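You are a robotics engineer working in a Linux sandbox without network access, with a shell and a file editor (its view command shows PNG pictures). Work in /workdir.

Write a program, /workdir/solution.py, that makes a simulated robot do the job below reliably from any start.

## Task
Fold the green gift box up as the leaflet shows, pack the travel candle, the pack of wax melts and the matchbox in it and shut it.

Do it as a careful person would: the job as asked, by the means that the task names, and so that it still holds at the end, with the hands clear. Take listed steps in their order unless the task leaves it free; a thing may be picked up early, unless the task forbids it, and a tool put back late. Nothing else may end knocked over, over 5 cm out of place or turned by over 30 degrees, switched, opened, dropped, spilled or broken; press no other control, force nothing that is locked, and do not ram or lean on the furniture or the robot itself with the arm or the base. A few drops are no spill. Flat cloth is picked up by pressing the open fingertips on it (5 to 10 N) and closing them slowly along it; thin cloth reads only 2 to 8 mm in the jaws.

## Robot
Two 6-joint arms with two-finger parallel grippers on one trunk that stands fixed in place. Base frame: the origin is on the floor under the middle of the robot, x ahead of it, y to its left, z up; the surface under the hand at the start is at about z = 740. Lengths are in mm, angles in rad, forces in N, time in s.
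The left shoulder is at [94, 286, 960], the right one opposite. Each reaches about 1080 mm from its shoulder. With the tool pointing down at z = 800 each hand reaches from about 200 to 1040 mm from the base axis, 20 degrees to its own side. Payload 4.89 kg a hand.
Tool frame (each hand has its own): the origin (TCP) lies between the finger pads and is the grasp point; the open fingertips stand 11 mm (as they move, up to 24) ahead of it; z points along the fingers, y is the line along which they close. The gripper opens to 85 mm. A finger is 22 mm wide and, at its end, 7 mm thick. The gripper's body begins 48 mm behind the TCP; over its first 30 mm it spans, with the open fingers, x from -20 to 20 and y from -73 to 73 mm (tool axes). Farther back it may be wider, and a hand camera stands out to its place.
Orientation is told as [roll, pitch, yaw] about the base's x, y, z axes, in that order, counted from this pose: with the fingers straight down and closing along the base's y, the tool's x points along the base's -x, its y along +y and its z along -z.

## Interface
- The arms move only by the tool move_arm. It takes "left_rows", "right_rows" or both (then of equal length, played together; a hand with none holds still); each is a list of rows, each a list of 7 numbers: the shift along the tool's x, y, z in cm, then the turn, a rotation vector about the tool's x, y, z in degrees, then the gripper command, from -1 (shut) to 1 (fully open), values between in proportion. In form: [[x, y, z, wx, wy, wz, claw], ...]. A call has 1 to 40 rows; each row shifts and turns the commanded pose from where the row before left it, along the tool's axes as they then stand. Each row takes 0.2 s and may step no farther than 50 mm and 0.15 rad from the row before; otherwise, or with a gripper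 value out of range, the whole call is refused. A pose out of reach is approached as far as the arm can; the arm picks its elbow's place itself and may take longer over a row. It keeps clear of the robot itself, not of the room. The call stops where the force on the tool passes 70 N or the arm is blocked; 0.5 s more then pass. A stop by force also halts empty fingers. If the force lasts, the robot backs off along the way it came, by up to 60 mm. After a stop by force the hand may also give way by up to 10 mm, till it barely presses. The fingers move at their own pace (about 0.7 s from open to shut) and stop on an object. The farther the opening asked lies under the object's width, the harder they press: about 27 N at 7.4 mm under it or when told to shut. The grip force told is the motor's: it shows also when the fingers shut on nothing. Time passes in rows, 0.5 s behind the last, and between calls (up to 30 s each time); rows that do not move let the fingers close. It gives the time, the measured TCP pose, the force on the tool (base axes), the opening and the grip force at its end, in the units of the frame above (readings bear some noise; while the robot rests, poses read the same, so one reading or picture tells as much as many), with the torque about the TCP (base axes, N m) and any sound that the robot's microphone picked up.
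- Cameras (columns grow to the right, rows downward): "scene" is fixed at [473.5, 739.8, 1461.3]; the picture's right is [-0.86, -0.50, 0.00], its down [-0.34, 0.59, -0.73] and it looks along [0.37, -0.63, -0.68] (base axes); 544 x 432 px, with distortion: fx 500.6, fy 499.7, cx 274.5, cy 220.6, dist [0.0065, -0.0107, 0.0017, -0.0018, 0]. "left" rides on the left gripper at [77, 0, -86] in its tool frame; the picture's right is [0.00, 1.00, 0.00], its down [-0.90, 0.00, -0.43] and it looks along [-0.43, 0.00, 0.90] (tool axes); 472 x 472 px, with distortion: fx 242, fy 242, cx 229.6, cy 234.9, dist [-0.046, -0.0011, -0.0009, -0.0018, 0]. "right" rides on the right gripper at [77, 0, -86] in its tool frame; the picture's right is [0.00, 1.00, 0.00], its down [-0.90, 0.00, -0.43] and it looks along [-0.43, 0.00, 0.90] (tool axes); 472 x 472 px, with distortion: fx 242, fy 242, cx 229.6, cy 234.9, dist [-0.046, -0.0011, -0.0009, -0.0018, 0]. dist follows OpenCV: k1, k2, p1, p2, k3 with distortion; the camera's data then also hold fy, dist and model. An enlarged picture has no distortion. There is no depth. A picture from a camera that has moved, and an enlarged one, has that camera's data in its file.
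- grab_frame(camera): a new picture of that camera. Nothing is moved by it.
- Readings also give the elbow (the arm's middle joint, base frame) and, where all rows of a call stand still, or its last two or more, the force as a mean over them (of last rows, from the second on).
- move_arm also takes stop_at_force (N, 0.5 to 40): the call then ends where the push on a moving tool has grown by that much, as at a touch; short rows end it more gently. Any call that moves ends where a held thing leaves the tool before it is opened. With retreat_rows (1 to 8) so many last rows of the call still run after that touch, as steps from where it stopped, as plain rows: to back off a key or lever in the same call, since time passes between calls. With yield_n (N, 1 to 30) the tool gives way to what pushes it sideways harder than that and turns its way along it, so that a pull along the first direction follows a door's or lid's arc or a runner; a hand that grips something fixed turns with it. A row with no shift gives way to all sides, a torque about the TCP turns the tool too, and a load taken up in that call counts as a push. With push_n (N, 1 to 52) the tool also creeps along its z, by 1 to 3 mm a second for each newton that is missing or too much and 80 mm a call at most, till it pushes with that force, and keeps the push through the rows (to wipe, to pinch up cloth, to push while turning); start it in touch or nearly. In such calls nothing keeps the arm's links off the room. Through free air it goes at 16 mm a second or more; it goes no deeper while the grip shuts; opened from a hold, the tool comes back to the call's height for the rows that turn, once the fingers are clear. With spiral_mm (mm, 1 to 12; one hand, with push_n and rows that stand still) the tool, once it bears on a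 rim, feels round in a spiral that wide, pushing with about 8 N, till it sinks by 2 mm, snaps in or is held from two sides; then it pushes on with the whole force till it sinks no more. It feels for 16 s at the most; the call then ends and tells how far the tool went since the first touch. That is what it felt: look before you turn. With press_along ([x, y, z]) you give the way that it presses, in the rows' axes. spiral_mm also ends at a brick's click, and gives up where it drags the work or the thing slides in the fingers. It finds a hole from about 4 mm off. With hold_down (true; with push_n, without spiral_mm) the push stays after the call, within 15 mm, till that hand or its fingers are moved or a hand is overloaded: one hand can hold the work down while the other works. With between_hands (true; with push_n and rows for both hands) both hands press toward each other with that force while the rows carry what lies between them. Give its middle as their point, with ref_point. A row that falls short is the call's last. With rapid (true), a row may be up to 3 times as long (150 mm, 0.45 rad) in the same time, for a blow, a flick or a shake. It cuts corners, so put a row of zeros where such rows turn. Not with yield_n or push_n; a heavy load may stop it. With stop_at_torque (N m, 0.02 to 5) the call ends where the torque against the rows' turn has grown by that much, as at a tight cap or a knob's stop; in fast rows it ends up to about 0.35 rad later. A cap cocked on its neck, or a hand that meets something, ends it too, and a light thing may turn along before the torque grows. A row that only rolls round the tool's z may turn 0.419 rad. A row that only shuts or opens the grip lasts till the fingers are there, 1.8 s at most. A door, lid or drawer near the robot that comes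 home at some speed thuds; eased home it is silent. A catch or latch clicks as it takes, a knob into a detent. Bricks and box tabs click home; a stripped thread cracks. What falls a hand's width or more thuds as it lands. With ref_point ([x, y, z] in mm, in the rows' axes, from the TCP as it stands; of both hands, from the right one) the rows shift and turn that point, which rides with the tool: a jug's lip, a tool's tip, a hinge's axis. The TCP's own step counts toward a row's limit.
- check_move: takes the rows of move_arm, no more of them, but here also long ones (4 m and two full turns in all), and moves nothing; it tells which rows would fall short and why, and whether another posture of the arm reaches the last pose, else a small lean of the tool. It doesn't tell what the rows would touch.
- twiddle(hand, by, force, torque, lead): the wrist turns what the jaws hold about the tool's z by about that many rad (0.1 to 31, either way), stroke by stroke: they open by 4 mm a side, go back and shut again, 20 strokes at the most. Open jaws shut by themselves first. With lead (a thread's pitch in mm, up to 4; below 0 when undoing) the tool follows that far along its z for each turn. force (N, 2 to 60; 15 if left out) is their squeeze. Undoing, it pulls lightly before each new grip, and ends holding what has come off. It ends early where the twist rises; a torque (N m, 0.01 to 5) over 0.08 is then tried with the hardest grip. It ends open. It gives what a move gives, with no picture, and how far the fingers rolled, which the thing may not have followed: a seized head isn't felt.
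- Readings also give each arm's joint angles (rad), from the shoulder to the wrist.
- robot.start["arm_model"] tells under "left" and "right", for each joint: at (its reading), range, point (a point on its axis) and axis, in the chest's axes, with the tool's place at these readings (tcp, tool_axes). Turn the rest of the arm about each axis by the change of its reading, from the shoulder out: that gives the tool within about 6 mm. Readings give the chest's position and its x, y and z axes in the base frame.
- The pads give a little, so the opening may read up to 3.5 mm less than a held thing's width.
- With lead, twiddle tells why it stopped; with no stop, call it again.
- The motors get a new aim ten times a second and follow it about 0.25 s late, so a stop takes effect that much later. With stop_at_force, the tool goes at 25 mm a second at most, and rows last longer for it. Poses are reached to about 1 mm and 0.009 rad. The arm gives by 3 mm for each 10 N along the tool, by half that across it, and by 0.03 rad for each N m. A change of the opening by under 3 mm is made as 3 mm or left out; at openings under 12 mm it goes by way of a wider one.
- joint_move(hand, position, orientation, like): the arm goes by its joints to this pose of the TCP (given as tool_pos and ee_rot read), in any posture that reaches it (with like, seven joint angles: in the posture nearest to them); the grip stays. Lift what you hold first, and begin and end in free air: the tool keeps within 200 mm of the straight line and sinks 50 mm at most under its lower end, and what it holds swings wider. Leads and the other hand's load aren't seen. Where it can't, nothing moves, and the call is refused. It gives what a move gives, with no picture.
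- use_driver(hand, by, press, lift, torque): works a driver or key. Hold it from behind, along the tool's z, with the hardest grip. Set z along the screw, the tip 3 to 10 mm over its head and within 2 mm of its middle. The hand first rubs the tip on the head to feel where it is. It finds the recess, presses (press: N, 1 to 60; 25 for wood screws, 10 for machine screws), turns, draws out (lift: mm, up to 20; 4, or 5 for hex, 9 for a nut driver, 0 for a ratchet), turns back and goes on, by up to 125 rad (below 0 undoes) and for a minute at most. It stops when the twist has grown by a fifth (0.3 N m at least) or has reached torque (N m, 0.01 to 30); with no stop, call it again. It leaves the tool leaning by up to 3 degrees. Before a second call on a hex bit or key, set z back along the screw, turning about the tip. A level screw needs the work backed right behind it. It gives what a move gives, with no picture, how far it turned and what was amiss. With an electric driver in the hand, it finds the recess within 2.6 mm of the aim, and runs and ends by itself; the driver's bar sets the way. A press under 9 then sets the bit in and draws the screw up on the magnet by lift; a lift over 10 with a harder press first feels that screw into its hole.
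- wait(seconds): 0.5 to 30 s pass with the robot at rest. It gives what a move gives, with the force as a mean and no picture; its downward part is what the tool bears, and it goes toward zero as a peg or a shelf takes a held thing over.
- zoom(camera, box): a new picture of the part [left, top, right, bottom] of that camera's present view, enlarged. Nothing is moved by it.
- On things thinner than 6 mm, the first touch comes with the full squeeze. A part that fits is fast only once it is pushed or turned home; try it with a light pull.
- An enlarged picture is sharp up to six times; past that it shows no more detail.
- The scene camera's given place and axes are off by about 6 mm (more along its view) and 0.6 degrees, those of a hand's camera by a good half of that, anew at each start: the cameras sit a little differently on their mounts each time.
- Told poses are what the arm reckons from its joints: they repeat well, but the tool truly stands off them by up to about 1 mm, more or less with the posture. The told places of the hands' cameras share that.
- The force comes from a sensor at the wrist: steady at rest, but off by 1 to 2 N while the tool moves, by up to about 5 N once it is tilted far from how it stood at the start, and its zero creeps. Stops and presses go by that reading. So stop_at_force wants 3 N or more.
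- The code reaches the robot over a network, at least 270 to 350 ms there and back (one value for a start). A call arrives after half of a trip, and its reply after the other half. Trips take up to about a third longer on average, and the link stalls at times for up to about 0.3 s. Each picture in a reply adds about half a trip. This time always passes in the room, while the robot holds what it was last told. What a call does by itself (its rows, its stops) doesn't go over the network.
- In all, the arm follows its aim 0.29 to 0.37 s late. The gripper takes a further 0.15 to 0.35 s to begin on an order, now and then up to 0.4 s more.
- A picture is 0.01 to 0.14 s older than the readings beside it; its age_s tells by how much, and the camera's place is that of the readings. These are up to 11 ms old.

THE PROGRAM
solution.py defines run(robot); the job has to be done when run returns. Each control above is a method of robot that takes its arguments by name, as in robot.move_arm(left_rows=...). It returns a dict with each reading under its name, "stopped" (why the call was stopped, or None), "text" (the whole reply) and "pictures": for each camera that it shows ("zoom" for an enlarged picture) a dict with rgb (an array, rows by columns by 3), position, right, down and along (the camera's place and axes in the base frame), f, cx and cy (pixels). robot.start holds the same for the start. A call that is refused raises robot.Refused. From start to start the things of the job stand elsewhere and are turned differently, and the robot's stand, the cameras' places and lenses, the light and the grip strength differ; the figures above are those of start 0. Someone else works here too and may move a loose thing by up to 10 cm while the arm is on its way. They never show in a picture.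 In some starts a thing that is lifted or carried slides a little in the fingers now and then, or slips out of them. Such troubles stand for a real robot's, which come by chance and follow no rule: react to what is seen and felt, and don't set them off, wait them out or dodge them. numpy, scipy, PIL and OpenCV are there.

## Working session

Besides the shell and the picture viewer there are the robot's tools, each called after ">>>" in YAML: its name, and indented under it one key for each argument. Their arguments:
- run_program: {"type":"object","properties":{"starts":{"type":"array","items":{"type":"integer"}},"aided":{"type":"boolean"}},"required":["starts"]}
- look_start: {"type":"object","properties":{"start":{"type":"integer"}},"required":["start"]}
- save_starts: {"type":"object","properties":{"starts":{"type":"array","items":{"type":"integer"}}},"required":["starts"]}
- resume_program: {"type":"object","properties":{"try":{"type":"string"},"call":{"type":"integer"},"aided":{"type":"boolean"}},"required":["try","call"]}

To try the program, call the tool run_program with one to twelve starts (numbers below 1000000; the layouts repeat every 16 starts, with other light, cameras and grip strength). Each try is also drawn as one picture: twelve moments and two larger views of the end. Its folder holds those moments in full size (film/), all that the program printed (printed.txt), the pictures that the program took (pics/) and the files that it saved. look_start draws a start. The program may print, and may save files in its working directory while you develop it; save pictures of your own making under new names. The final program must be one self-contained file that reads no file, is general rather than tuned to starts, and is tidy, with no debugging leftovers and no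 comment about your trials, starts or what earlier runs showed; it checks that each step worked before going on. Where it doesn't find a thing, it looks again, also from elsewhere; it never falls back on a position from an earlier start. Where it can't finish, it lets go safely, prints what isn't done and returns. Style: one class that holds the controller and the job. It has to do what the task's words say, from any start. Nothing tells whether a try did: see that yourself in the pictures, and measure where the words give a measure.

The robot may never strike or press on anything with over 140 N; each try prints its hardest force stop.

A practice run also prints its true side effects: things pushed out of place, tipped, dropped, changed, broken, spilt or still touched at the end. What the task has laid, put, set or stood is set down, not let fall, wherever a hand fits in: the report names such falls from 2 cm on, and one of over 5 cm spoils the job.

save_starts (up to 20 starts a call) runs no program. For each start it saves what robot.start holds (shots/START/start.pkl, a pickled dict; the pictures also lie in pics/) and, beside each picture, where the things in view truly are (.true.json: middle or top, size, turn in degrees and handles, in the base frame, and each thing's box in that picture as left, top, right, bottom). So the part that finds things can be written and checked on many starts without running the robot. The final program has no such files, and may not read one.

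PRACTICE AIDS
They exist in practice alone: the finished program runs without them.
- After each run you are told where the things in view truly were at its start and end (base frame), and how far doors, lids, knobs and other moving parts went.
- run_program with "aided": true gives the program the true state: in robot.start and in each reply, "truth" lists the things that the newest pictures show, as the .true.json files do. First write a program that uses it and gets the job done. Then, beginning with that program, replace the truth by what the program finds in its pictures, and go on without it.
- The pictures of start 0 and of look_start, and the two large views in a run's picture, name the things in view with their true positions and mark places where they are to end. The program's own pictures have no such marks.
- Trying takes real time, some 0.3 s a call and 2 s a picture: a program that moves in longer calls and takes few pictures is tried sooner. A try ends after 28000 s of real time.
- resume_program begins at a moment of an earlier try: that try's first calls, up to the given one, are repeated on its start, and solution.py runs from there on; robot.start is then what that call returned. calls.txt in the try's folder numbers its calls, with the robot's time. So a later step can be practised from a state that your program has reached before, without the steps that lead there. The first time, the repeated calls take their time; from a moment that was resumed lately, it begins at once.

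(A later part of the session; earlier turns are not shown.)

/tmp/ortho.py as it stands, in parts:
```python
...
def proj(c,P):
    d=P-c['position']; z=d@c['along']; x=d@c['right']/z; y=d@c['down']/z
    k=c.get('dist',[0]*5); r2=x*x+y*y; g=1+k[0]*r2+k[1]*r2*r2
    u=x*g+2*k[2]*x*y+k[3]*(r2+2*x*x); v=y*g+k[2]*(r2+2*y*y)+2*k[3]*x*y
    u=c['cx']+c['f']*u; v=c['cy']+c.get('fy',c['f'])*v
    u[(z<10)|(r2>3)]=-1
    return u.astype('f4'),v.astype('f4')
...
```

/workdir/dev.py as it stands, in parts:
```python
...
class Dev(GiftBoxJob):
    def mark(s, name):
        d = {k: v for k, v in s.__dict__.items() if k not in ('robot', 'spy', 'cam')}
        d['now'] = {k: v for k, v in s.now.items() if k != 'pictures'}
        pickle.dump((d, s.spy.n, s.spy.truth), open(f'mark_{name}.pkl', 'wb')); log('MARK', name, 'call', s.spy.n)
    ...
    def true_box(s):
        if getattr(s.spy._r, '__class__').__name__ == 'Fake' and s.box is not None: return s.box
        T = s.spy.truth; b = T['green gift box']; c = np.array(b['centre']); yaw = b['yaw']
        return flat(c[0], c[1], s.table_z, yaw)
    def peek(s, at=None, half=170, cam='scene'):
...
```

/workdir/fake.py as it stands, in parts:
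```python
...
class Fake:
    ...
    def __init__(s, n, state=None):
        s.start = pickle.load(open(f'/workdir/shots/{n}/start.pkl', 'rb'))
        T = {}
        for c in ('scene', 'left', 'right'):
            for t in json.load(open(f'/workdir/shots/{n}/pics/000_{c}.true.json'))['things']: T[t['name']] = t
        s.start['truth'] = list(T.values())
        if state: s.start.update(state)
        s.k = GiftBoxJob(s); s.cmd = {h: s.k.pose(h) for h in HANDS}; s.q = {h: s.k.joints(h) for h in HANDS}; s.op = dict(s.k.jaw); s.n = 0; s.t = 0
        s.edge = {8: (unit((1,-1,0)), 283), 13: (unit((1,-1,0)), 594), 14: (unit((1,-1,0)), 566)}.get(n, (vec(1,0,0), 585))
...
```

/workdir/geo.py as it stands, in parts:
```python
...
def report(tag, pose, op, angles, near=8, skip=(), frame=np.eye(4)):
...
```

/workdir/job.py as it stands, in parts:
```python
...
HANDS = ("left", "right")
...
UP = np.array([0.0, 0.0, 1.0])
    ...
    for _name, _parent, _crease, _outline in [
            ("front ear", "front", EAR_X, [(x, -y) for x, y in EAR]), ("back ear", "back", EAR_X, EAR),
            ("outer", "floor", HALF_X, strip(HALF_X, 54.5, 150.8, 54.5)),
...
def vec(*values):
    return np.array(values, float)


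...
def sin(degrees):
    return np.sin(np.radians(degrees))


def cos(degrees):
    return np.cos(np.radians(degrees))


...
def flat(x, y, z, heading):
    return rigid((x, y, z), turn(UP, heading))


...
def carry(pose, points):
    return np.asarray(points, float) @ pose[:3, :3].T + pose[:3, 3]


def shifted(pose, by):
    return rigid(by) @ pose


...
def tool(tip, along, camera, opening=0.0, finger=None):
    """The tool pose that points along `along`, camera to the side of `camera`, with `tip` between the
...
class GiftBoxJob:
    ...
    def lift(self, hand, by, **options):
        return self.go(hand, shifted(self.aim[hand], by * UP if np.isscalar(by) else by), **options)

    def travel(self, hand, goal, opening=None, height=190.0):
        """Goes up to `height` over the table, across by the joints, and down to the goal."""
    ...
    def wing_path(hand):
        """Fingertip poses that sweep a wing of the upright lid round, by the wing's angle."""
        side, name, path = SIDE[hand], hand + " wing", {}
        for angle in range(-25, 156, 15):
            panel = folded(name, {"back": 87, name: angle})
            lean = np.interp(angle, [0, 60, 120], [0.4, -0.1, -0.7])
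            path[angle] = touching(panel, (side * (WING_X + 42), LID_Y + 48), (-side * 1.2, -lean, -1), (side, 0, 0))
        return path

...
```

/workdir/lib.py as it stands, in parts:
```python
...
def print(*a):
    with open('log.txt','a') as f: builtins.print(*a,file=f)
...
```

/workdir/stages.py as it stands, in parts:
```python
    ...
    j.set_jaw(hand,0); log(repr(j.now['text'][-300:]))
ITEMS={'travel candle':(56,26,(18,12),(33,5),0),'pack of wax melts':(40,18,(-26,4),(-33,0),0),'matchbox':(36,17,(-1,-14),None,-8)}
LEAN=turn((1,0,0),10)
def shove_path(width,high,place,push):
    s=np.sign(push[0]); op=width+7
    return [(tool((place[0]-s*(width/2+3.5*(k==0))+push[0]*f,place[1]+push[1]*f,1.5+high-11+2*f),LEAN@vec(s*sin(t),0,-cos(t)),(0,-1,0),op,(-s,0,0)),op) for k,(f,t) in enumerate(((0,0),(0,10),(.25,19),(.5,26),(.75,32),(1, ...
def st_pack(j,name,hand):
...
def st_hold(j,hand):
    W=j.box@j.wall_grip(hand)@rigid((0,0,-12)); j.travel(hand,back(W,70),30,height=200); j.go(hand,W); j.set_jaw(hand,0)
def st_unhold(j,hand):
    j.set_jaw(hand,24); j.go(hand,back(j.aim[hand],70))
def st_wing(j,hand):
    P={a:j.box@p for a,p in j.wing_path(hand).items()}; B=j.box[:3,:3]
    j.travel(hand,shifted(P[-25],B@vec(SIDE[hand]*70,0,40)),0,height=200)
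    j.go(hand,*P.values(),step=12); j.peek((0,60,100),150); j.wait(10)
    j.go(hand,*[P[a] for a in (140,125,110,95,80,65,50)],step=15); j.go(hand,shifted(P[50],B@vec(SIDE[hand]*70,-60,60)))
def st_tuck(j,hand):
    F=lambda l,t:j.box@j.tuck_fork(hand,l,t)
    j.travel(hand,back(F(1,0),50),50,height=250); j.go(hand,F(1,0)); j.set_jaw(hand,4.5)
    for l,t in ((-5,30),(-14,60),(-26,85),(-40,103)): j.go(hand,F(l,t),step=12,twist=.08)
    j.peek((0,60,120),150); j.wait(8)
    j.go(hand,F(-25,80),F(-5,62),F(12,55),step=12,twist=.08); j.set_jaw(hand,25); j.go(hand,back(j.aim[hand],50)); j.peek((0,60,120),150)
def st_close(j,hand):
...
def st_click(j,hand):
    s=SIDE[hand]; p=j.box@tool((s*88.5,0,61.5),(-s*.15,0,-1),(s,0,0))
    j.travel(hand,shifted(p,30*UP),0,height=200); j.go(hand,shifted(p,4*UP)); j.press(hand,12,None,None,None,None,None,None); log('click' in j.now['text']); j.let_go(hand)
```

```bash
cd /workdir; python3 - <<'E'
s=open('stages.py').read()
s=s.replace("ITEMS={'travel candle':(56,26,(18,12),(33,5),0),'pack of wax melts':(40,18,(-26,4),(-33,0),0),'matchbox':(36,17,(-1,-14),None,-8)}","ITEMS={'travel candle':(56,26,(18,12),(27,5),0),'pack of wax melts':(40,18,(-26,4),(-26,0),0),'matchbox':(36,19,(-7,-14),None,-4)}")
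s=s.replace("LEAN@vec(s*sin(t),0,-cos(t)),(0,-1,0),op","LEAN@vec(s*sin(t),0,-cos(t)),LEAN@vec(0,-1,0),op").replace("((0,0),(0,10),(.25,19),(.5,26),(.75,32),(1,36))","((0,0),(0,9),(.25,16),(.5,22),(.75,27),(1,31))")
open('stages.py','w').write(s)
s=open('job.py').read()
s=s.replace("range(-25, 156, 15)","range(-28, 153, 15)")
open('job.py','w').write(s)
s=open('stages.py').read()
s=s.replace("P[-25]","P[-28]").replace("(140,125,110,95,80,65,50)","(137,122,107,92,77,62,47)").replace("shifted(P[50]","shifted(P[47]")
open('stages.py','w').write(s)
E
cat > /tmp/g.py <<'E'
import sys; sys.path.insert(0,'/workdir')
from geo import *
from stages import *
A={'front':90,'back':88}
for h in HANDS: A.update({h+' outer':90,h+' rim':90,h+' inner':90,h+' front ear':90,h+' back ear':90})
for n,(w,hi,pl,pu,off) in ITEMS.items():
    if pu:
        for p,o in shove_path(w,hi,pl,pu): report(n,p,o,A,near=8)
E
python3 /tmp/g.py
cat > solution.py <<'E'
import sys; sys.path.insert(0,'/workdir')
from stages import *
def run(robot):
    j=Dev(robot,resume='024:free'); j.box=flat(673,109,740,-90)
    j.travel('right',tool((600,-300,1000),-UP,(-1,0,0))); st_click(j,'left')
    st_pack(j,'travel candle','left'); j.travel('left',tool((600,450,1000),-UP,(-1,0,0)))
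    st_pack(j,'pack of wax melts','right'); st_pack(j,'matchbox','right'); j.lift('right',vec(0,-200,60)); j.peek((0,0,60),130); j.box=j.true_box(); j.mark('packed')
    st_hold(j,'left'); st_wing(j,'right'); st_hold(j,'right'); st_unhold(j,'left'); st_wing(j,'left'); j.peek((0,0,80),130); j.mark('wings')
    st_tuck(j,'left'); j.mark('tuck'); st_close(j,'left'); j.travel('left',tool((400,450,1000),-UP,(-1,0,0))); j.peek((0,0,50),130)
E
python3 fake.py
```

```text
travel candle 
travel candle 
travel candle 
travel candle lid:block 7
travel candle lid:block 5
travel candle lid:block 3 | right rim:backing 7 | right inner:backing 7
pack of wax melts floor:pad 6 | left rim:link 7 | left inner:link 7 | table:pad 7
pack of wax melts floor:pad 5 | table:pad 6
pack of wax melts floor:pad 5 | table:pad 6
pack of wax melts floor:pad 6 | table:pad 6
pack of wax melts floor:pad 5 | table:pad 6
pack of wax melts floor:pad 5 | left inner:backing 6 | table:pad 6
dry run done 232 calls 227 s
```

>>> resume_program:
  try: "024_start0"
  call: 127
  aided: true

```text
start 0: the program ran to its end; ended at 683 s after 105 calls; force stops 0; side effects: none; picture: runs/030_start0/film.png
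truly, at the start (base frame, mm): green gift box middle [723.0, 197.0, 741.0], turned -80.0 degrees; travel candle middle [932.0, 410.0, 753.0], turned -36.0 degrees; green gift box inside top [727.0, 198.0, 742.0], turned -80.0 degrees; pack of wax melts middle [807.0, -87.0, 749.0], turned -152.0 degrees; matchbox middle [899.0, -40.0, 748.0], turned -161.0 degrees; green gift box left front ear middle [624.0, 293.0, 741.0], turned to -0.0 degrees (shut 90.0, open 0.0); green gift box left inner wall middle [692.0, 379.0, 741.0], turned to 0.0 degrees (shut 90.0, open 0.0); green gift box left wall top middle [697.0, 348.0, 741.0], turned to 0.0 degrees (shut 90.0, open 0.0); green gift box left outer wall middle [703.0, 316.0, 741.0], turned to -0.0 degrees (shut 90.0, open 0.0); green gift box front wall middle [641.0, 183.0, 741.0], turned to 0.0 degrees (shut 90.0, open 0.0); green gift box right inner wall middle [754.0, 14.0, 741.0], turned to 0.0 degrees (shut 90.0, open 0.0); green gift box left back ear middle [785.0, 321.0, 741.0], turned to 0.0 degrees (shut 90.0, open 0.0); green gift box right front ear middle [661.0, 73.0, 741.0], turned to -0.0 degrees (shut 90.0, open 0.0); green gift box right wall top middle [749.0, 46.0, 741.0], turned to 0.0 degrees (shut 90.0, open 0.0); green gift box right outer wall middle [743.0, 78.0, 741.0], turned to -0.0 degrees (shut 90.0, open 0.0); green gift box back wall middle [805.0, 211.0, 741.0], turned to -0.0 degrees (shut 90.0, open 0.0)
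truly, at the end (base frame, mm): green gift box middle [674.0, 110.0, 741.0], turned -91.0 degrees; travel candle middle [688.0, 63.0, 755.0], turned -44.0 degrees; green gift box inside top [678.0, 110.0, 742.0], turned -91.0 degrees; pack of wax melts middle [679.0, 164.0, 751.0], turned 174.0 degrees; green gift box right wall top middle [673.0, 21.0, 801.0], turned to 94.8 degrees (shut 90.0, open 0.0); green gift box right lid wing middle [673.0, 28.0, 776.0], turned to 91.3 degrees (shut 90.0, open 0.0); green gift box right outer wall middle [673.0, 19.0, 771.0], turned to 89.6 degrees (shut 90.0, open 0.0); green gift box right inner wall middle [673.0, 23.0, 771.0], turned to 85.4 degrees (shut 90.0, open 0.0); green gift box right front ear middle [643.0, 22.0, 770.0], turned to 89.6 degrees (shut 90.0, open 0.0); green gift box right back ear middle [702.0, 21.0, 769.0], turned to 89.7 degrees (shut 90.0, open 0.0); green gift box lid middle [674.0, 110.0, 799.0], turned to 91.2 degrees (shut 90.0, open 0.0); green gift box tuck flap middle [623.0, 110.0, 770.0], turned to 88.4 degrees (shut 90.0, open 0.0); green gift box front wall middle [621.0, 110.0, 771.0], turned to 89.4 degrees (shut 90.0, open 0.0); green gift box back wall middle [727.0, 109.0, 771.0], turned to 91.0 degrees (shut 90.0, open 0.0); green gift box left lid wing middle [675.0, 192.0, 776.0], turned to 91.5 degrees (shut 90.0, open 0.0); green gift box left wall top middle [676.0, 198.0, 801.0], turned to 89.1 degrees (shut 90.0, open 0.0)
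truly, parts that move: green gift box left front ear turns from 90 (shut) to 0 (open) degrees: -0 at the start, -0 to 89.5 on the way, 89.5 at the end; green gift box left inner wall turns from 90 (shut) to 0 (open) degrees: 0 at the start, 0 to 94.9 on the way, 91.2 at the end; green gift box left wall top turns from 90 (shut) to 0 (open) degrees: 0 at the start, 0 to 89.2 on the way, 89.1 at the end; green gift box left outer wall turns from 90 (shut) to 0 (open) degrees: -0 at the start, -0 to 90 on the way, 89.6 at the end; green gift box front wall turns from 90 (shut) to 0 (open) degrees: 0 at the start, 0 to 89.6 on the way, 89.4 at the end; green gift box right inner wall turns from 90 (shut) to 0 (open) degrees: 0 at the start, 0 to 85.5 on the way, 85.4 at the end; green gift box left back ear turns from 90 (shut) to 0 (open) degrees: 0 at the start, 0 to 89.5 on the way, 89.5 at the end; green gift box right front ear turns from 90 (shut) to 0 (open) degrees: -0 at the start, -0 to 90 on the way, 89.6 at the end
```

```bash
cd /workdir; cat runs/030*/log.txt | grep "melts\|candle\|click\|LID" | cut -c1-170 | tail -42; ./sheet 4
```

```text
[137] st_pack<run L o=56.2 candle@685,91,762,-36,0
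[138] st_pack<run L o=56.2 STOP in row 7 (left hand): the force on the tool changed by as much candle@686,91,755,-36,0
[141] st_pack<run L candle@686,65,755,-46,0
[148] travel<st_pack R o=39.5 melts@639,134,841,180,0
[149] st_pack<run R o=39.5 melts@678,134,758,180,0
[150] st_pack<run R o=39.5 STOP in row 7 (right hand): the force on the tool changed by as muc melts@678,134,751,180,0
[153] st_pack<run R melts@678,159,751,-180,0
[160] st_pack<run R o=36.1 matchbox@664,115,758,-180,0 melts@678,160,751,179,0
[163] set_jaw<st_pack R matchbox@663,115,750,179,0 melts@679,165,751,174,0 candle@687,64,755,-44,0
   state B=89 F=89 LID=-1 Lt=89 Rbe=90 Rfe=90 Ri=84 Ro=90 Rt=95 Rw=13
   state LID=-2 Lbe=90 Lfe=90 Li=91 Lo=90 Lt=89 Rbe=90 Ri=84 Ro=90 Rt=95 Rw=154
[183] st_wing<run L F=[-2.   3.5  0.4] Lw=155 candle@687,62,755,-44,0
[184] peek<st_wing melts@679,163,751,174,0
   state LID=-2 Lbe=90 Li=91 Lt=89 Lw=154 Rbe=90 Rfe=90 Ri=86 Ro=90 Rt=95 Rw=91
   state B=89 F=90 LID=-1 Lt=89 Lw=92 Rbe=90 Rfe=90 Ri=86 Ro=90 Rt=95 Rw=91
[192] st_tuck<run L o=1.9 B=87 LID=-4 TUCK=28
[193] st_tuck<run L o=1.9 B=85 LID=-10 TUCK=57
[194] st_tuck<run L F=[-2.8 -0.8  4.7] o=1.9 LID=-21 TUCK=82
[195] st_tuck<run L F=[-1.7 -0.8  5.4] o=1.9 LID=-38 TUCK=102 melts@679,165,751,174,0
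   state B=87 F=90 LID=-38 Lw=92 Rbe=90 Rfe=90 Ri=86 Ro=90 Rt=95 Rw=91 TUCK=102
[198] st_tuck<run L o=1.9 B=91 LID=6 TUCK=57
[199] set_jaw<st_tuck L LID=-0
[200] st_tuck<run L LID=-3
   state B=91 F=90 LID=-3 Lw=92 Rbe=90 Rfe=90 Ri=86 Ro=90 Rt=95 Rw=91 TUCK=58
[209] st_close<run L LID=84
F=90 LID=84 Lt=89 Lw=92 Rbe=90 Rfe=90 Ri=86 Ro=90 Rt=95 Rw=91 TUCK=58
[211] st_close<run L LID=52
   state B=91 F=90 LID=52 Lw=92 Rbe=90 Rfe=90 Ri=86 Ro=90 Rt=95 Rw=91 TUCK=58
   70 41.959337345517305 42.9 F=90 LID=53 Lt=89 Lw=92 Rbe=90 Rfe=90 Ri=86 Ro=90 Rt=95 Rw=91 TUCK=63
[216] st_close<run L LID=55 TUCK=79
   85 38.093535241710015 37.2 F=90 LID=55 Lt=89 Lw=92 Rbe=90 Rfe=90 Ri=86 Ro=90 Rt=95 Rw=91 TUCK=79
   100 33.60426134867618 35.0 F=90 LID=56 Lt=89 Lw=92 Rbe=90 Rfe=90 Ri=86 Ro=90 Rt=95 Rw=91 TUCK=92
   114 28.930934028773898 30.0 F=90 LID=58 Lt=89 Lw=92 Rbe=90 Rfe=90 Ri=86 Ro=90 Rt=95 Rw=91 TUCK=104
   state F=90 LID=58 Lt=89 Lw=92 Rbe=90 Rfe=90 Ri=86 Ro=90 Rt=95 Rw=91 TUCK=104
[220] st_close<run L F=[-4.   2.3  1.9] LID=75 TUCK=107
   state F=90 LID=75 Lt=89 Lw=92 Rbe=90 Rfe=90 Ri=86 Ro=90 Rt=95 Rw=91 TUCK=107
[222] st_close<run L LID=72 TUCK=101
[223] st_close<run L LID=89 TUCK=91
[224] press<st_close L F=[3.3 1.9 7.6] LID=91 TUCK=88
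   state F=89 LID=91 Lt=89 Lw=92 Rbe=90 Rfe=90 Ri=85 Ro=90 Rt=95 Rw=91 TUCK=88
   state B=91 F=89 LID=91 Lw=92 Rbe=90 Rfe=90 Ri=85 Ro=90 Rt=95 Rw=91 TUCK=88
   state B=91 F=89 LID=91 Lw=92 Rbe=90 Rfe=90 Ri=85 Ro=90 Rt=95 Rw=91 TUCK=88
```

View /tmp/a.png

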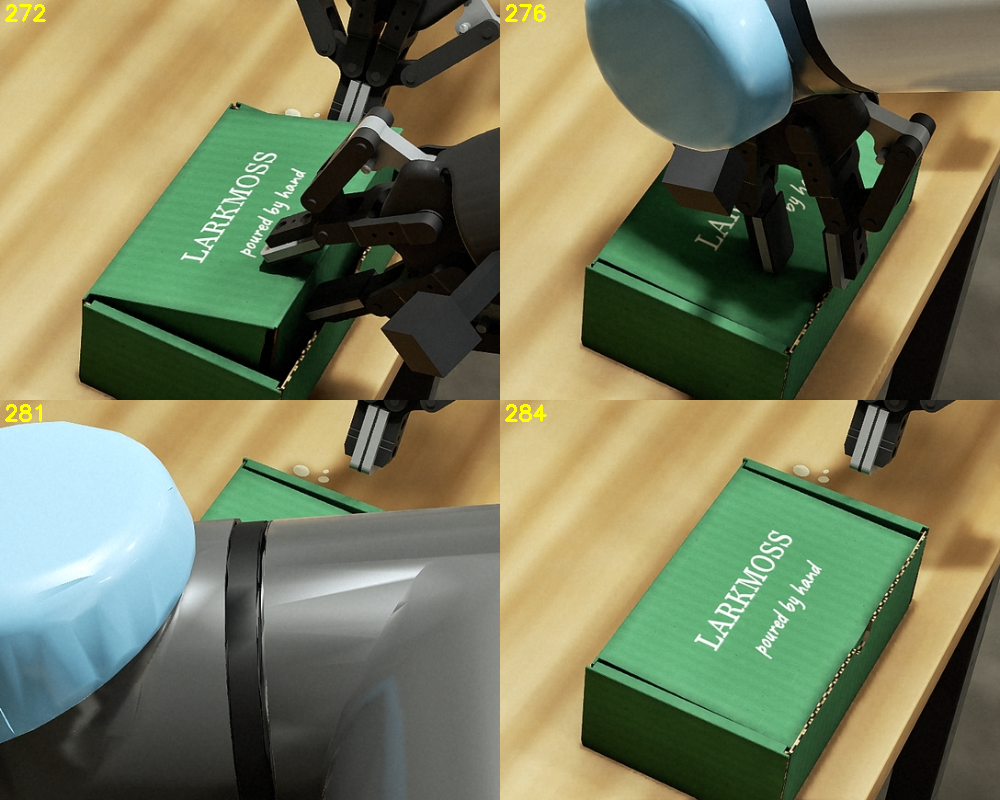

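```bash
cd /workdir
mkdir -p old; cp job.py stages.py dev.py old/; python3 - <<'E'
import pickle,numpy as np,json
np.set_printoptions(precision=3,suppress=True,linewidth=200)
s=pickle.load(open('shots/0/start.pkl','rb'))
for h in ('left','right'):
    m=s['arm_model'][h]
    for k,v in m.items(): print(h,k,np.array(v).tolist() if k in('at','tcp','range') else np.array(v).round(3).tolist())
print([k for k in s]); print({k:(v if k!='rgb' else v.shape) for k,v in s['pictures']['left'].items()})
for n in range(16):
    s=pickle.load(open(f'shots/{n}/start.pkl','rb')); T={}
    for c in ('scene','left','right'):
        for t in json.load(open(f'shots/{n}/pics/000_{c}.true.json'))['things']:
            if 'yaw' in t and 'centre' in t: T[t['name']]=t
    print(n,' '.join(f"{k.split()[-1][:4]}({t['centre'][0]:.0f},{t['centre'][1]:.0f},{t['yaw']:.0f})" for k,t in T.items()),'L',np.round(s['left_tool_pos']),'R',np.round(s['right_tool_pos']),'cam',np.round(s['pictures']['scene']['position']))
E
```

```text
left at [-0.2522, -0.07191, 0.0, 2.01167, 1.93976, 1.5708, -0.25272]
left range [[-2.96706, 2.96706], [-1.65806, 1.95477], [0.0, 0.0], [0.03491, 2.86234], [-1.15192, 4.76475], [-2.96706, 2.96706], [-3.05433, 3.05433]]
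left point [[60.0, 420.0, 0.0], [94.4, 286.4, 0.0], [94.4, 286.4, 0.0], [32.2, 405.6, 423.9], [386.2, 496.8, 282.5], [417.9, 373.9, 282.5], [514.7, 398.8, 182.5]]
left axis [[0.0, 0.0, -1.0], [-0.25, 0.968, 0.0], [0.0, 0.0, 0.0], [-0.25, 0.968, 0.0], [0.25, -0.968, 0.0], [0.968, 0.25, 0.0], [0.0, 0.0, 1.0]]Traceback (most recent call last):
  File "<stdin>", line 6, in <module>
numpy._core._exceptions._UFuncOutputCastingError: Cannot cast ufunc 'multiply' output from dtype('float64') to dtype('bool') with casting rule 'same_kind'
```

```bash
cd /workdir; cat /tmp/ortho.py; python3 - <<'E'
import cv2,numpy as np
ims=[cv2.putText(cv2.resize(cv2.imread(f'shots/{n}/pics/000_scene.png'),(380,302),interpolation=cv2.INTER_AREA),str(n),(4,24),0,.9,(0,255,255),2) for n in range(16)]
cv2.imwrite('/tmp/a.png',np.vstack([np.hstack(ims[i:i+4]) for i in range(0,16,4)]))
E
```

```text
import pickle,numpy as np,cv2
def proj(c,P):
    d=P-c['position']; z=d@c['along']; x=d@c['right']/z; y=d@c['down']/z
    k=c.get('dist',[0]*5); r2=x*x+y*y; g=1+k[0]*r2+k[1]*r2*r2
    u=x*g+2*k[2]*x*y+k[3]*(r2+2*x*x); v=y*g+k[2]*(r2+2*y*y)+2*k[3]*x*y
    u=c['cx']+c['f']*u; v=c['cy']+c.get('fy',c['f'])*v
    u[(z<10)|(r2>3)]=-1
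    return u.astype('f4'),v.astype('f4')
ims=[]
for i in range(16):
    s=pickle.load(open(f'shots/{i}/start.pkl','rb'))
    X,Y=np.meshgrid(np.arange(1350,50,-4.),np.arange(900,-1100,-4.),indexing='ij')
    P=np.dstack([X,Y,X*0+740])
    out=np.zeros(X.shape+(3,),np.uint8)
    for n in ('right','left','scene'):
        c=s['pictures'][n]; u,v=proj(c,P); im=cv2.remap(c['rgb'],u,v,cv2.INTER_LINEAR)
        m=(im.max(2)>45)&((im.max(2).astype(int)-im.min(2)>35)|(out.max(2)==0)); out[m]=im[m]
    for x in range(200,1300,200):
        for y in range(-1000,900,200): cv2.circle(out,(int((900-y)/4),int((1350-x)/4)),2 if y else 3,(255,255,255) if (x,y)!=(600,0) else (0,0,255),-1)
    cv2.putText(out,str(i),(5,25),0,1,(255,255,0),2)
    ims.append(out)
cv2.imwrite('/tmp/a.png',np.vstack([np.hstack(ims[i*4:i*4+4]) for i in range(4)])[:,:,::-1])
```

View /tmp/a.png

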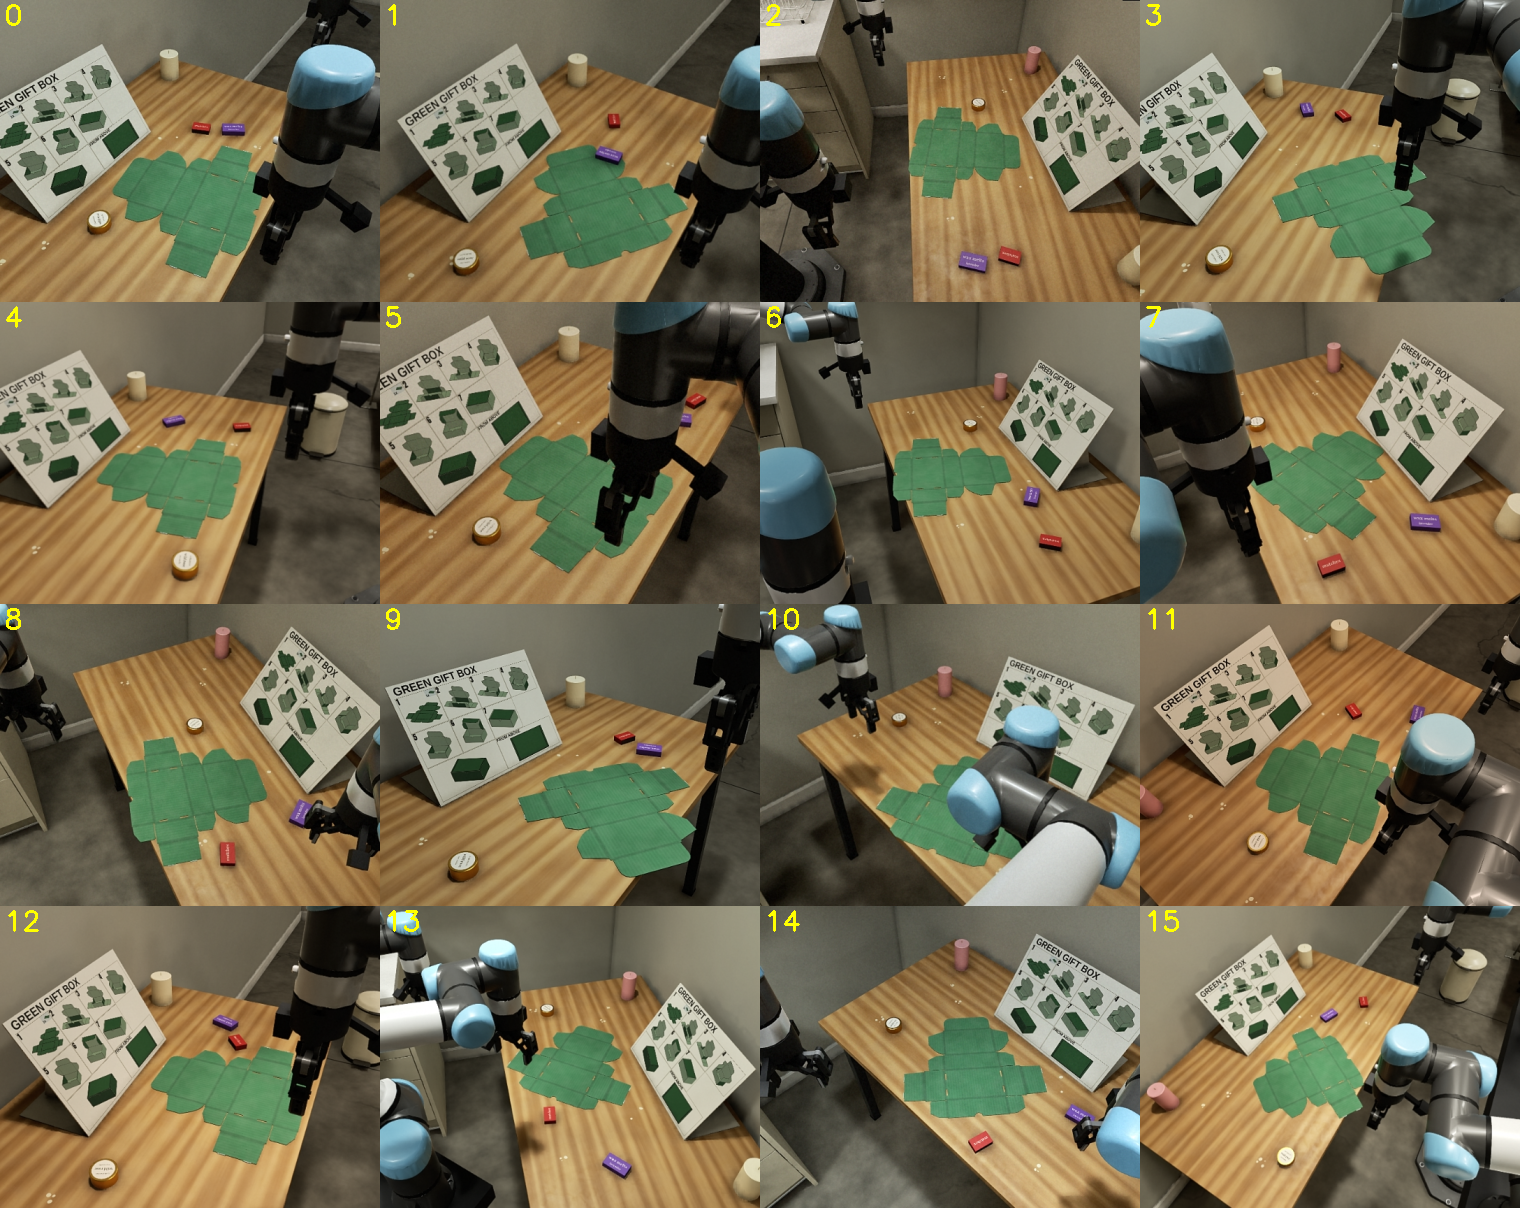

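```bash
cd /workdir; python3 - <<'E'
import pickle,numpy as np,json
np.set_printoptions(precision=3,suppress=True,linewidth=200)
s=pickle.load(open('shots/0/start.pkl','rb'))
for h in ('left','right'):
    m=s['arm_model'][h]
    for k,v in m.items():
        if h=='right' or k not in('at','range','point','axis'): print(h,k,v)
print([k for k in s]); print({k:(v if k!='rgb' else v.shape) for k,v in s['pictures']['left'].items()})
for n in range(16):
    s=pickle.load(open(f'shots/{n}/start.pkl','rb')); T={}
    for c in ('scene','left','right'):
        for t in json.load(open(f'shots/{n}/pics/000_{c}.true.json'))['things']:
            if 'yaw' in t and 'centre' in t: T[t['name']]=t
    print(n,' '.join(f"{k.split()[-1][:4]}({t['centre'][0]:.0f},{t['centre'][1]:.0f},{t['yaw']:.0f})" for k,t in T.items()),'L',*np.round(s['left_tool_pos']).astype(int),'R',*np.round(s['right_tool_pos']).astype(int),np.round(np.abs(np.r_[s['left_ee_rot'],s['right_ee_rot']]).max(),1))
print([t for t in T.values() if 'leaf' in t['name'] or 'pill' in t['name']])
E
python3 /tmp/ortho.py; python3 -c "
import cv2; a=cv2.imread('/tmp/a.png'); cv2.imwrite('/tmp/a.png',cv2.resize(a,None,fx=.8,fy=.8,interpolation=cv2.INTER_AREA))"
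```

```text
left slides [False, False, False, False, False, False, False]
left tcp [514.7, 398.8, 40.5]
left tool_axes [[-1.0, 0.0006, 0.0], [0.0006, 1.0, 0.0], [0.0, 0.0, -1.0]]
right at [0.1871, 0.27838, 0.0, 1.53432, 1.81287, 1.5708, 0.18727]
right range [[-2.96706, 2.96706], [-1.65806, 1.95477], [0.0, 0.0], [0.03491, 2.86234], [-1.15192, 4.76475], [-2.96706, 2.96706], [-3.05433, 3.05433]]
right point [[60.0, -420.0, 0.0], [34.3, -284.4, 0.0], [34.3, -284.4, 0.0], [173.4, -391.4, 408.6], [547.4, -320.6, 314.8], [523.7, -195.8, 314.8], [622.0, -177.2, 214.8]]
right axis [[0.0, 0.0, 1.0], [-0.1861, 0.9825, 0.0], [0.0, 0.0, 0.0], [-0.1861, 0.9825, 0.0], [0.1861, -0.9825, 0.0], [-0.9825, -0.1861, -0.0003], [0.0003, 0.0001, -1.0]]
right slides [False, False, False, False, False, False, False]
right tcp [622.1, -177.2, 72.8]
right tool_axes [[-1.0, 0.0001, -0.0003], [0.0001, 1.0, 0.0001], [0.0003, 0.0001, -1.0]]
['stopped', 'text', 'clock', 'left_tool_pos', 'left_ee_rot', 'left_ft_force', 'left_moment', 'left_opening', 'left_grasp_force', 'left_joint angles', 'left_elbow', 'right_tool_pos', 'right_ee_rot', 'right_ft_force', 'right_moment', 'right_opening', 'right_grasp_force', 'right_joint angles', 'right_elbow', 'chest position', 'chest axes', 'pictures', 'arm_model']
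{'position': array([ 438.7,  398.1, 1086. ]), 'right': array([0.002, 1.   , 0.   ]), 'down': array([ 0.903, -0.002,  0.431]), 'along': array([ 0.431, -0.001, -0.903]), 'f': 242.0, 'cx': 229.6, 'cy': 234.9, 'fy': 242.0, 'dist': array([-0.046, -0.001, -0.001, -0.002,  0.   ]), 'model': 'radial', 'age_s': 0.041, 'rgb': (472, 472, 3)}
0 box(723,197,-80) cand(932,410,-36) melt(807,-87,-152) matc(899,-40,-161) L 515 399 1001 R 622 -177 1033 0.0
1 box(770,216,-126) cand(971,507,-139) melt(872,20,9) matc(940,-135,-56) L 537 387 1053 R 553 -92 1047 0.0
2 box(767,232,-102) cand(928,431,119) melt(805,-198,-20) matc(907,-194,156) L 585 439 1003 R 529 -187 1041 0.0
3 box(780,157,42) cand(991,484,-35) melt(1047,-182,122) matc(910,-184,138) L 633 379 1029 R 578 -210 1061 0.0
4 box(759,210,-83) cand(677,501,105) melt(948,-70,45) matc(711,-110,26) L 510 382 1022 R 536 -161 1048 0.0
5 box(749,281,-94) cand(907,508,93) melt(716,-69,-159) matc(705,-183,72) L 597 531 1026 R 598 -125 1012 0.0
6 box(744,217,-105) cand(986,442,-69) melt(1007,-22,54) matc(962,-208,145) L 559 350 985 R 412 -560 1071 0.0
7 box(780,54,-71) cand(743,371,78) melt(989,-210,-33) matc(722,-204,-7) L 645 368 992 R 559 -229 1049 0.0
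8 box(754,198,-150) cand(1022,209,-24) melt(800,-167,-13) matc(623,-9,17) L 653 463 1003 R 585 -211 1000 0.0
9 box(833,138,55) cand(919,521,122) melt(837,-109,22) matc(932,-132,69) L 525 357 1071 R 549 -110 1048 0.0
10 box(728,94,-67) cand(904,563,62) melt(756,-161,41) matc(641,-277,120) L 653 360 977 R 631 -183 987 0.0
11 box(748,208,-73) cand(841,484,104) melt(722,-182,-71) matc(910,-59,-24) L 549 325 1024 R 541 -149 977 0.0
12 box(721,20,-88) cand(937,387,25) melt(914,-263,-16) matc(844,-174,133) L 599 314 1039 R 612 -236 1079 0.0
13 box(639,-489,-83) cand(901,-233,76) melt(407,-792,-95) matc(459,-533,36) L 465 -92 990 R 382 -482 1051 0.0
14 box(760,-353,-86) cand(986,-86,-27) melt(638,-646,-127) matc(565,-361,120) L 561 16 1061 R 453 -579 998 0.0
15 box(755,193,-33) cand(685,551,175) melt(877,-54,-110) matc(779,-209,-56) L 474 368 996 R 550 -108 1071 0.0
[]
```

View /tmp/a.png

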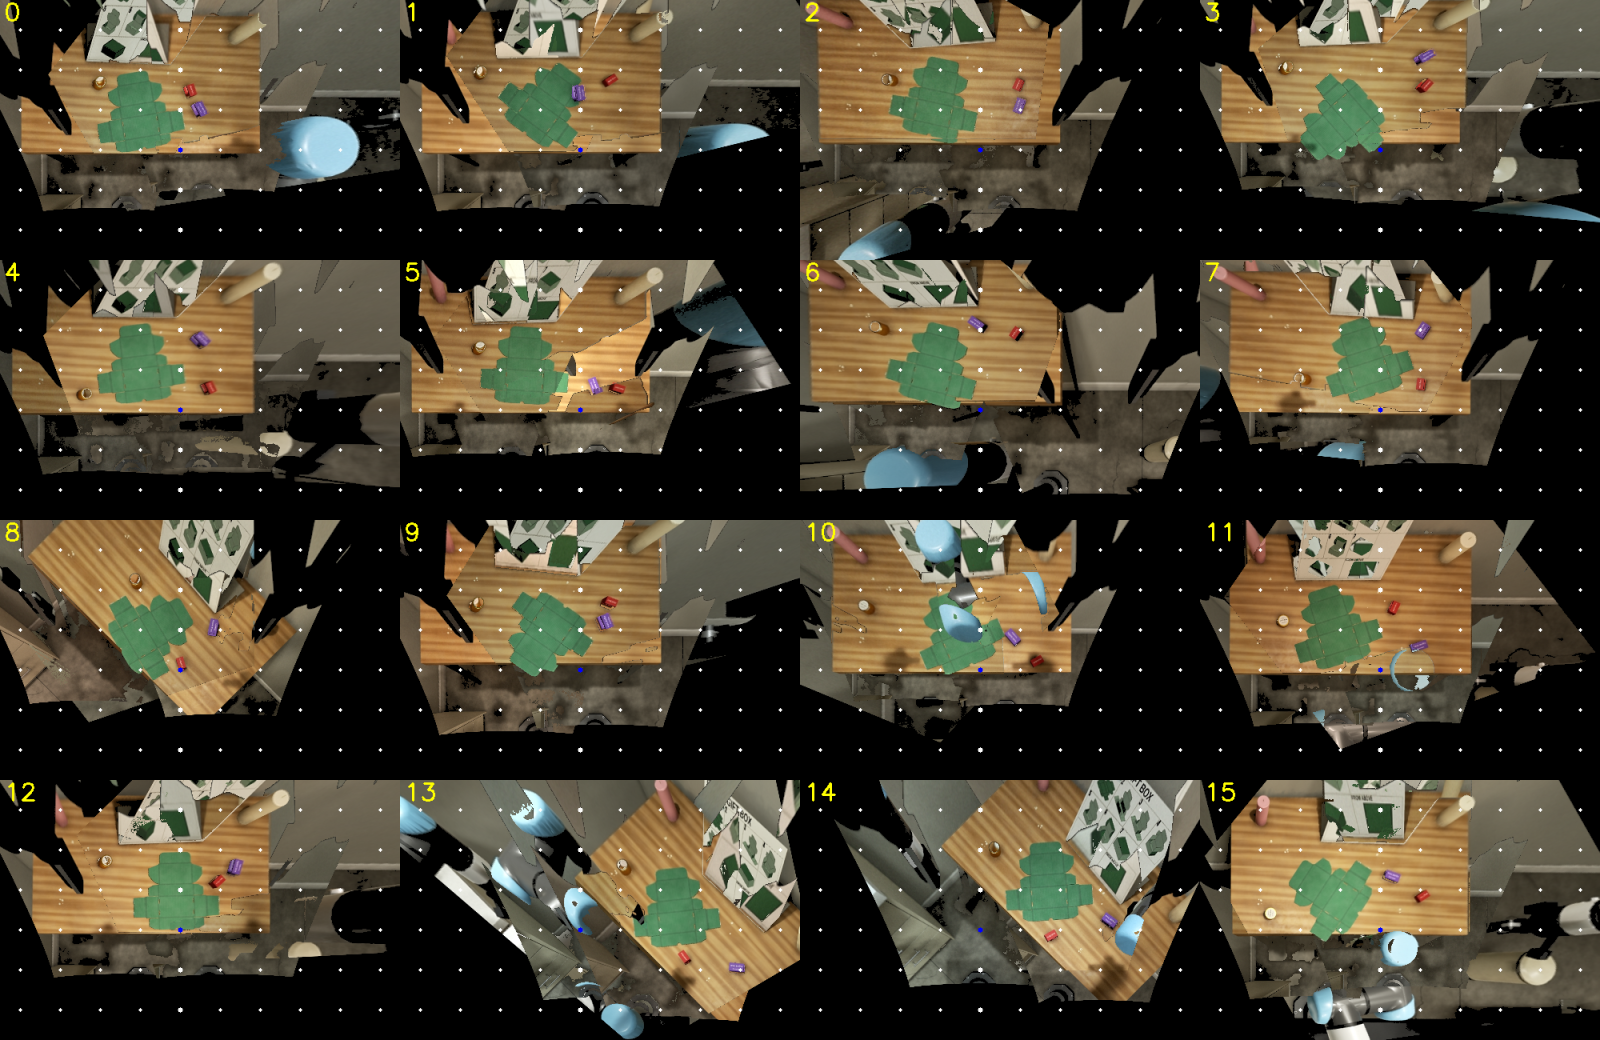

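```bash
cd /workdir
cat > /tmp/col.py <<'E'
import sys; sys.path.insert(0,'/workdir')
import pickle,json,numpy as np,cv2
from job import *
exec(open('/tmp/ortho.py').read().split('ims=[]')[0])
st={}
for n in range(16):
    s=pickle.load(open(f'/workdir/shots/{n}/start.pkl','rb'))
    for c in ('scene','left','right'):
        p=s['pictures'][c]; T={t['name']:t for t in json.load(open(f'/workdir/shots/{n}/pics/000_{c}.true.json'))['things']}
        L=np.log(cv2.GaussianBlur(p['rgb'].astype('f4'),(0,0),.7)+8); F=np.dstack([L[...,0]-L[...,1],L[...,2]-L[...,1],np.exp(L).max(2)])
        def add(k,P,q=50):
            u,v=proj(p,np.array(P,float)); ok=(u>1)&(v>1)&(u<F.shape[1]-2)&(v<F.shape[0]-2)
            if ok.sum()>len(P)*.7: st.setdefault(k,[]).append(np.median(F[v[ok].round().astype(int),u[ok].round().astype(int)],0))
        for k,t in T.items():
            if 'size' not in t or 'centre' not in t or k.endswith('inside'): continue
            M=flat(*t['centre'],t['yaw']); a,b,h=np.array(t['size'])/2
            g=np.array([(x,y,1) for x in np.linspace(-.6,.6,7) for y in np.linspace(-.6,.6,7)])
            add(k,carry(M,g*(a,b,h)))
            if k=='green gift box': add('wood',carry(M,[(x,y,-1) for x in (-190,-170,170,190) for y in (80,100,120,140)]))
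for k,v in st.items():
    v=np.array(v); print(k,len(v),*[np.percentile(v[:,i],[0,10,50,90,100]).round(2) for i in range(3)])
E
python3 /tmp/col.py; python3 - <<'E'
import pickle,cv2,numpy as np
ims=[]
for n,c in ((5,'right'),(3,'left'),(13,'right')):
    p=pickle.load(open(f'/workdir/shots/{n}/start.pkl','rb'))['pictures'][c]['rgb']; ims.append(p[:,:,::-1])
cv2.imwrite('/tmp/a.png',np.hstack(ims))
E
```

```text
green gift box 46 [-0.55 -0.49 -0.43 -0.02  0.14] [-0.44 -0.39 -0.36 -0.32 -0.15] [ 17.15  59.51 148.75 162.4  190.71]
wood 37 [0.09 0.15 0.22 0.28 0.3 ] [-0.53 -0.5  -0.46 -0.29 -0.16] [ 13.68 100.01 184.92 204.59 221.61]
travel candle 35 [-0.04 -0.01  0.04  0.11  0.57] [-1.54 -0.2  -0.1  -0.06 -0.01] [ 11.32  18.28 212.89 234.84 248.84]
pack of wax melts 37 [-0.02  0.05  0.29  0.35  0.44] [-0.15 -0.02  0.46  0.56  0.64] [ 10.31  56.61 167.96 186.48 224.  ]
matchbox 36 [0.09 0.7  0.95 1.15 1.5 ] [-0.26 -0.22 -0.16 -0.1  -0.04] [ 13.26  83.68 183.26 211.43 244.66]
```

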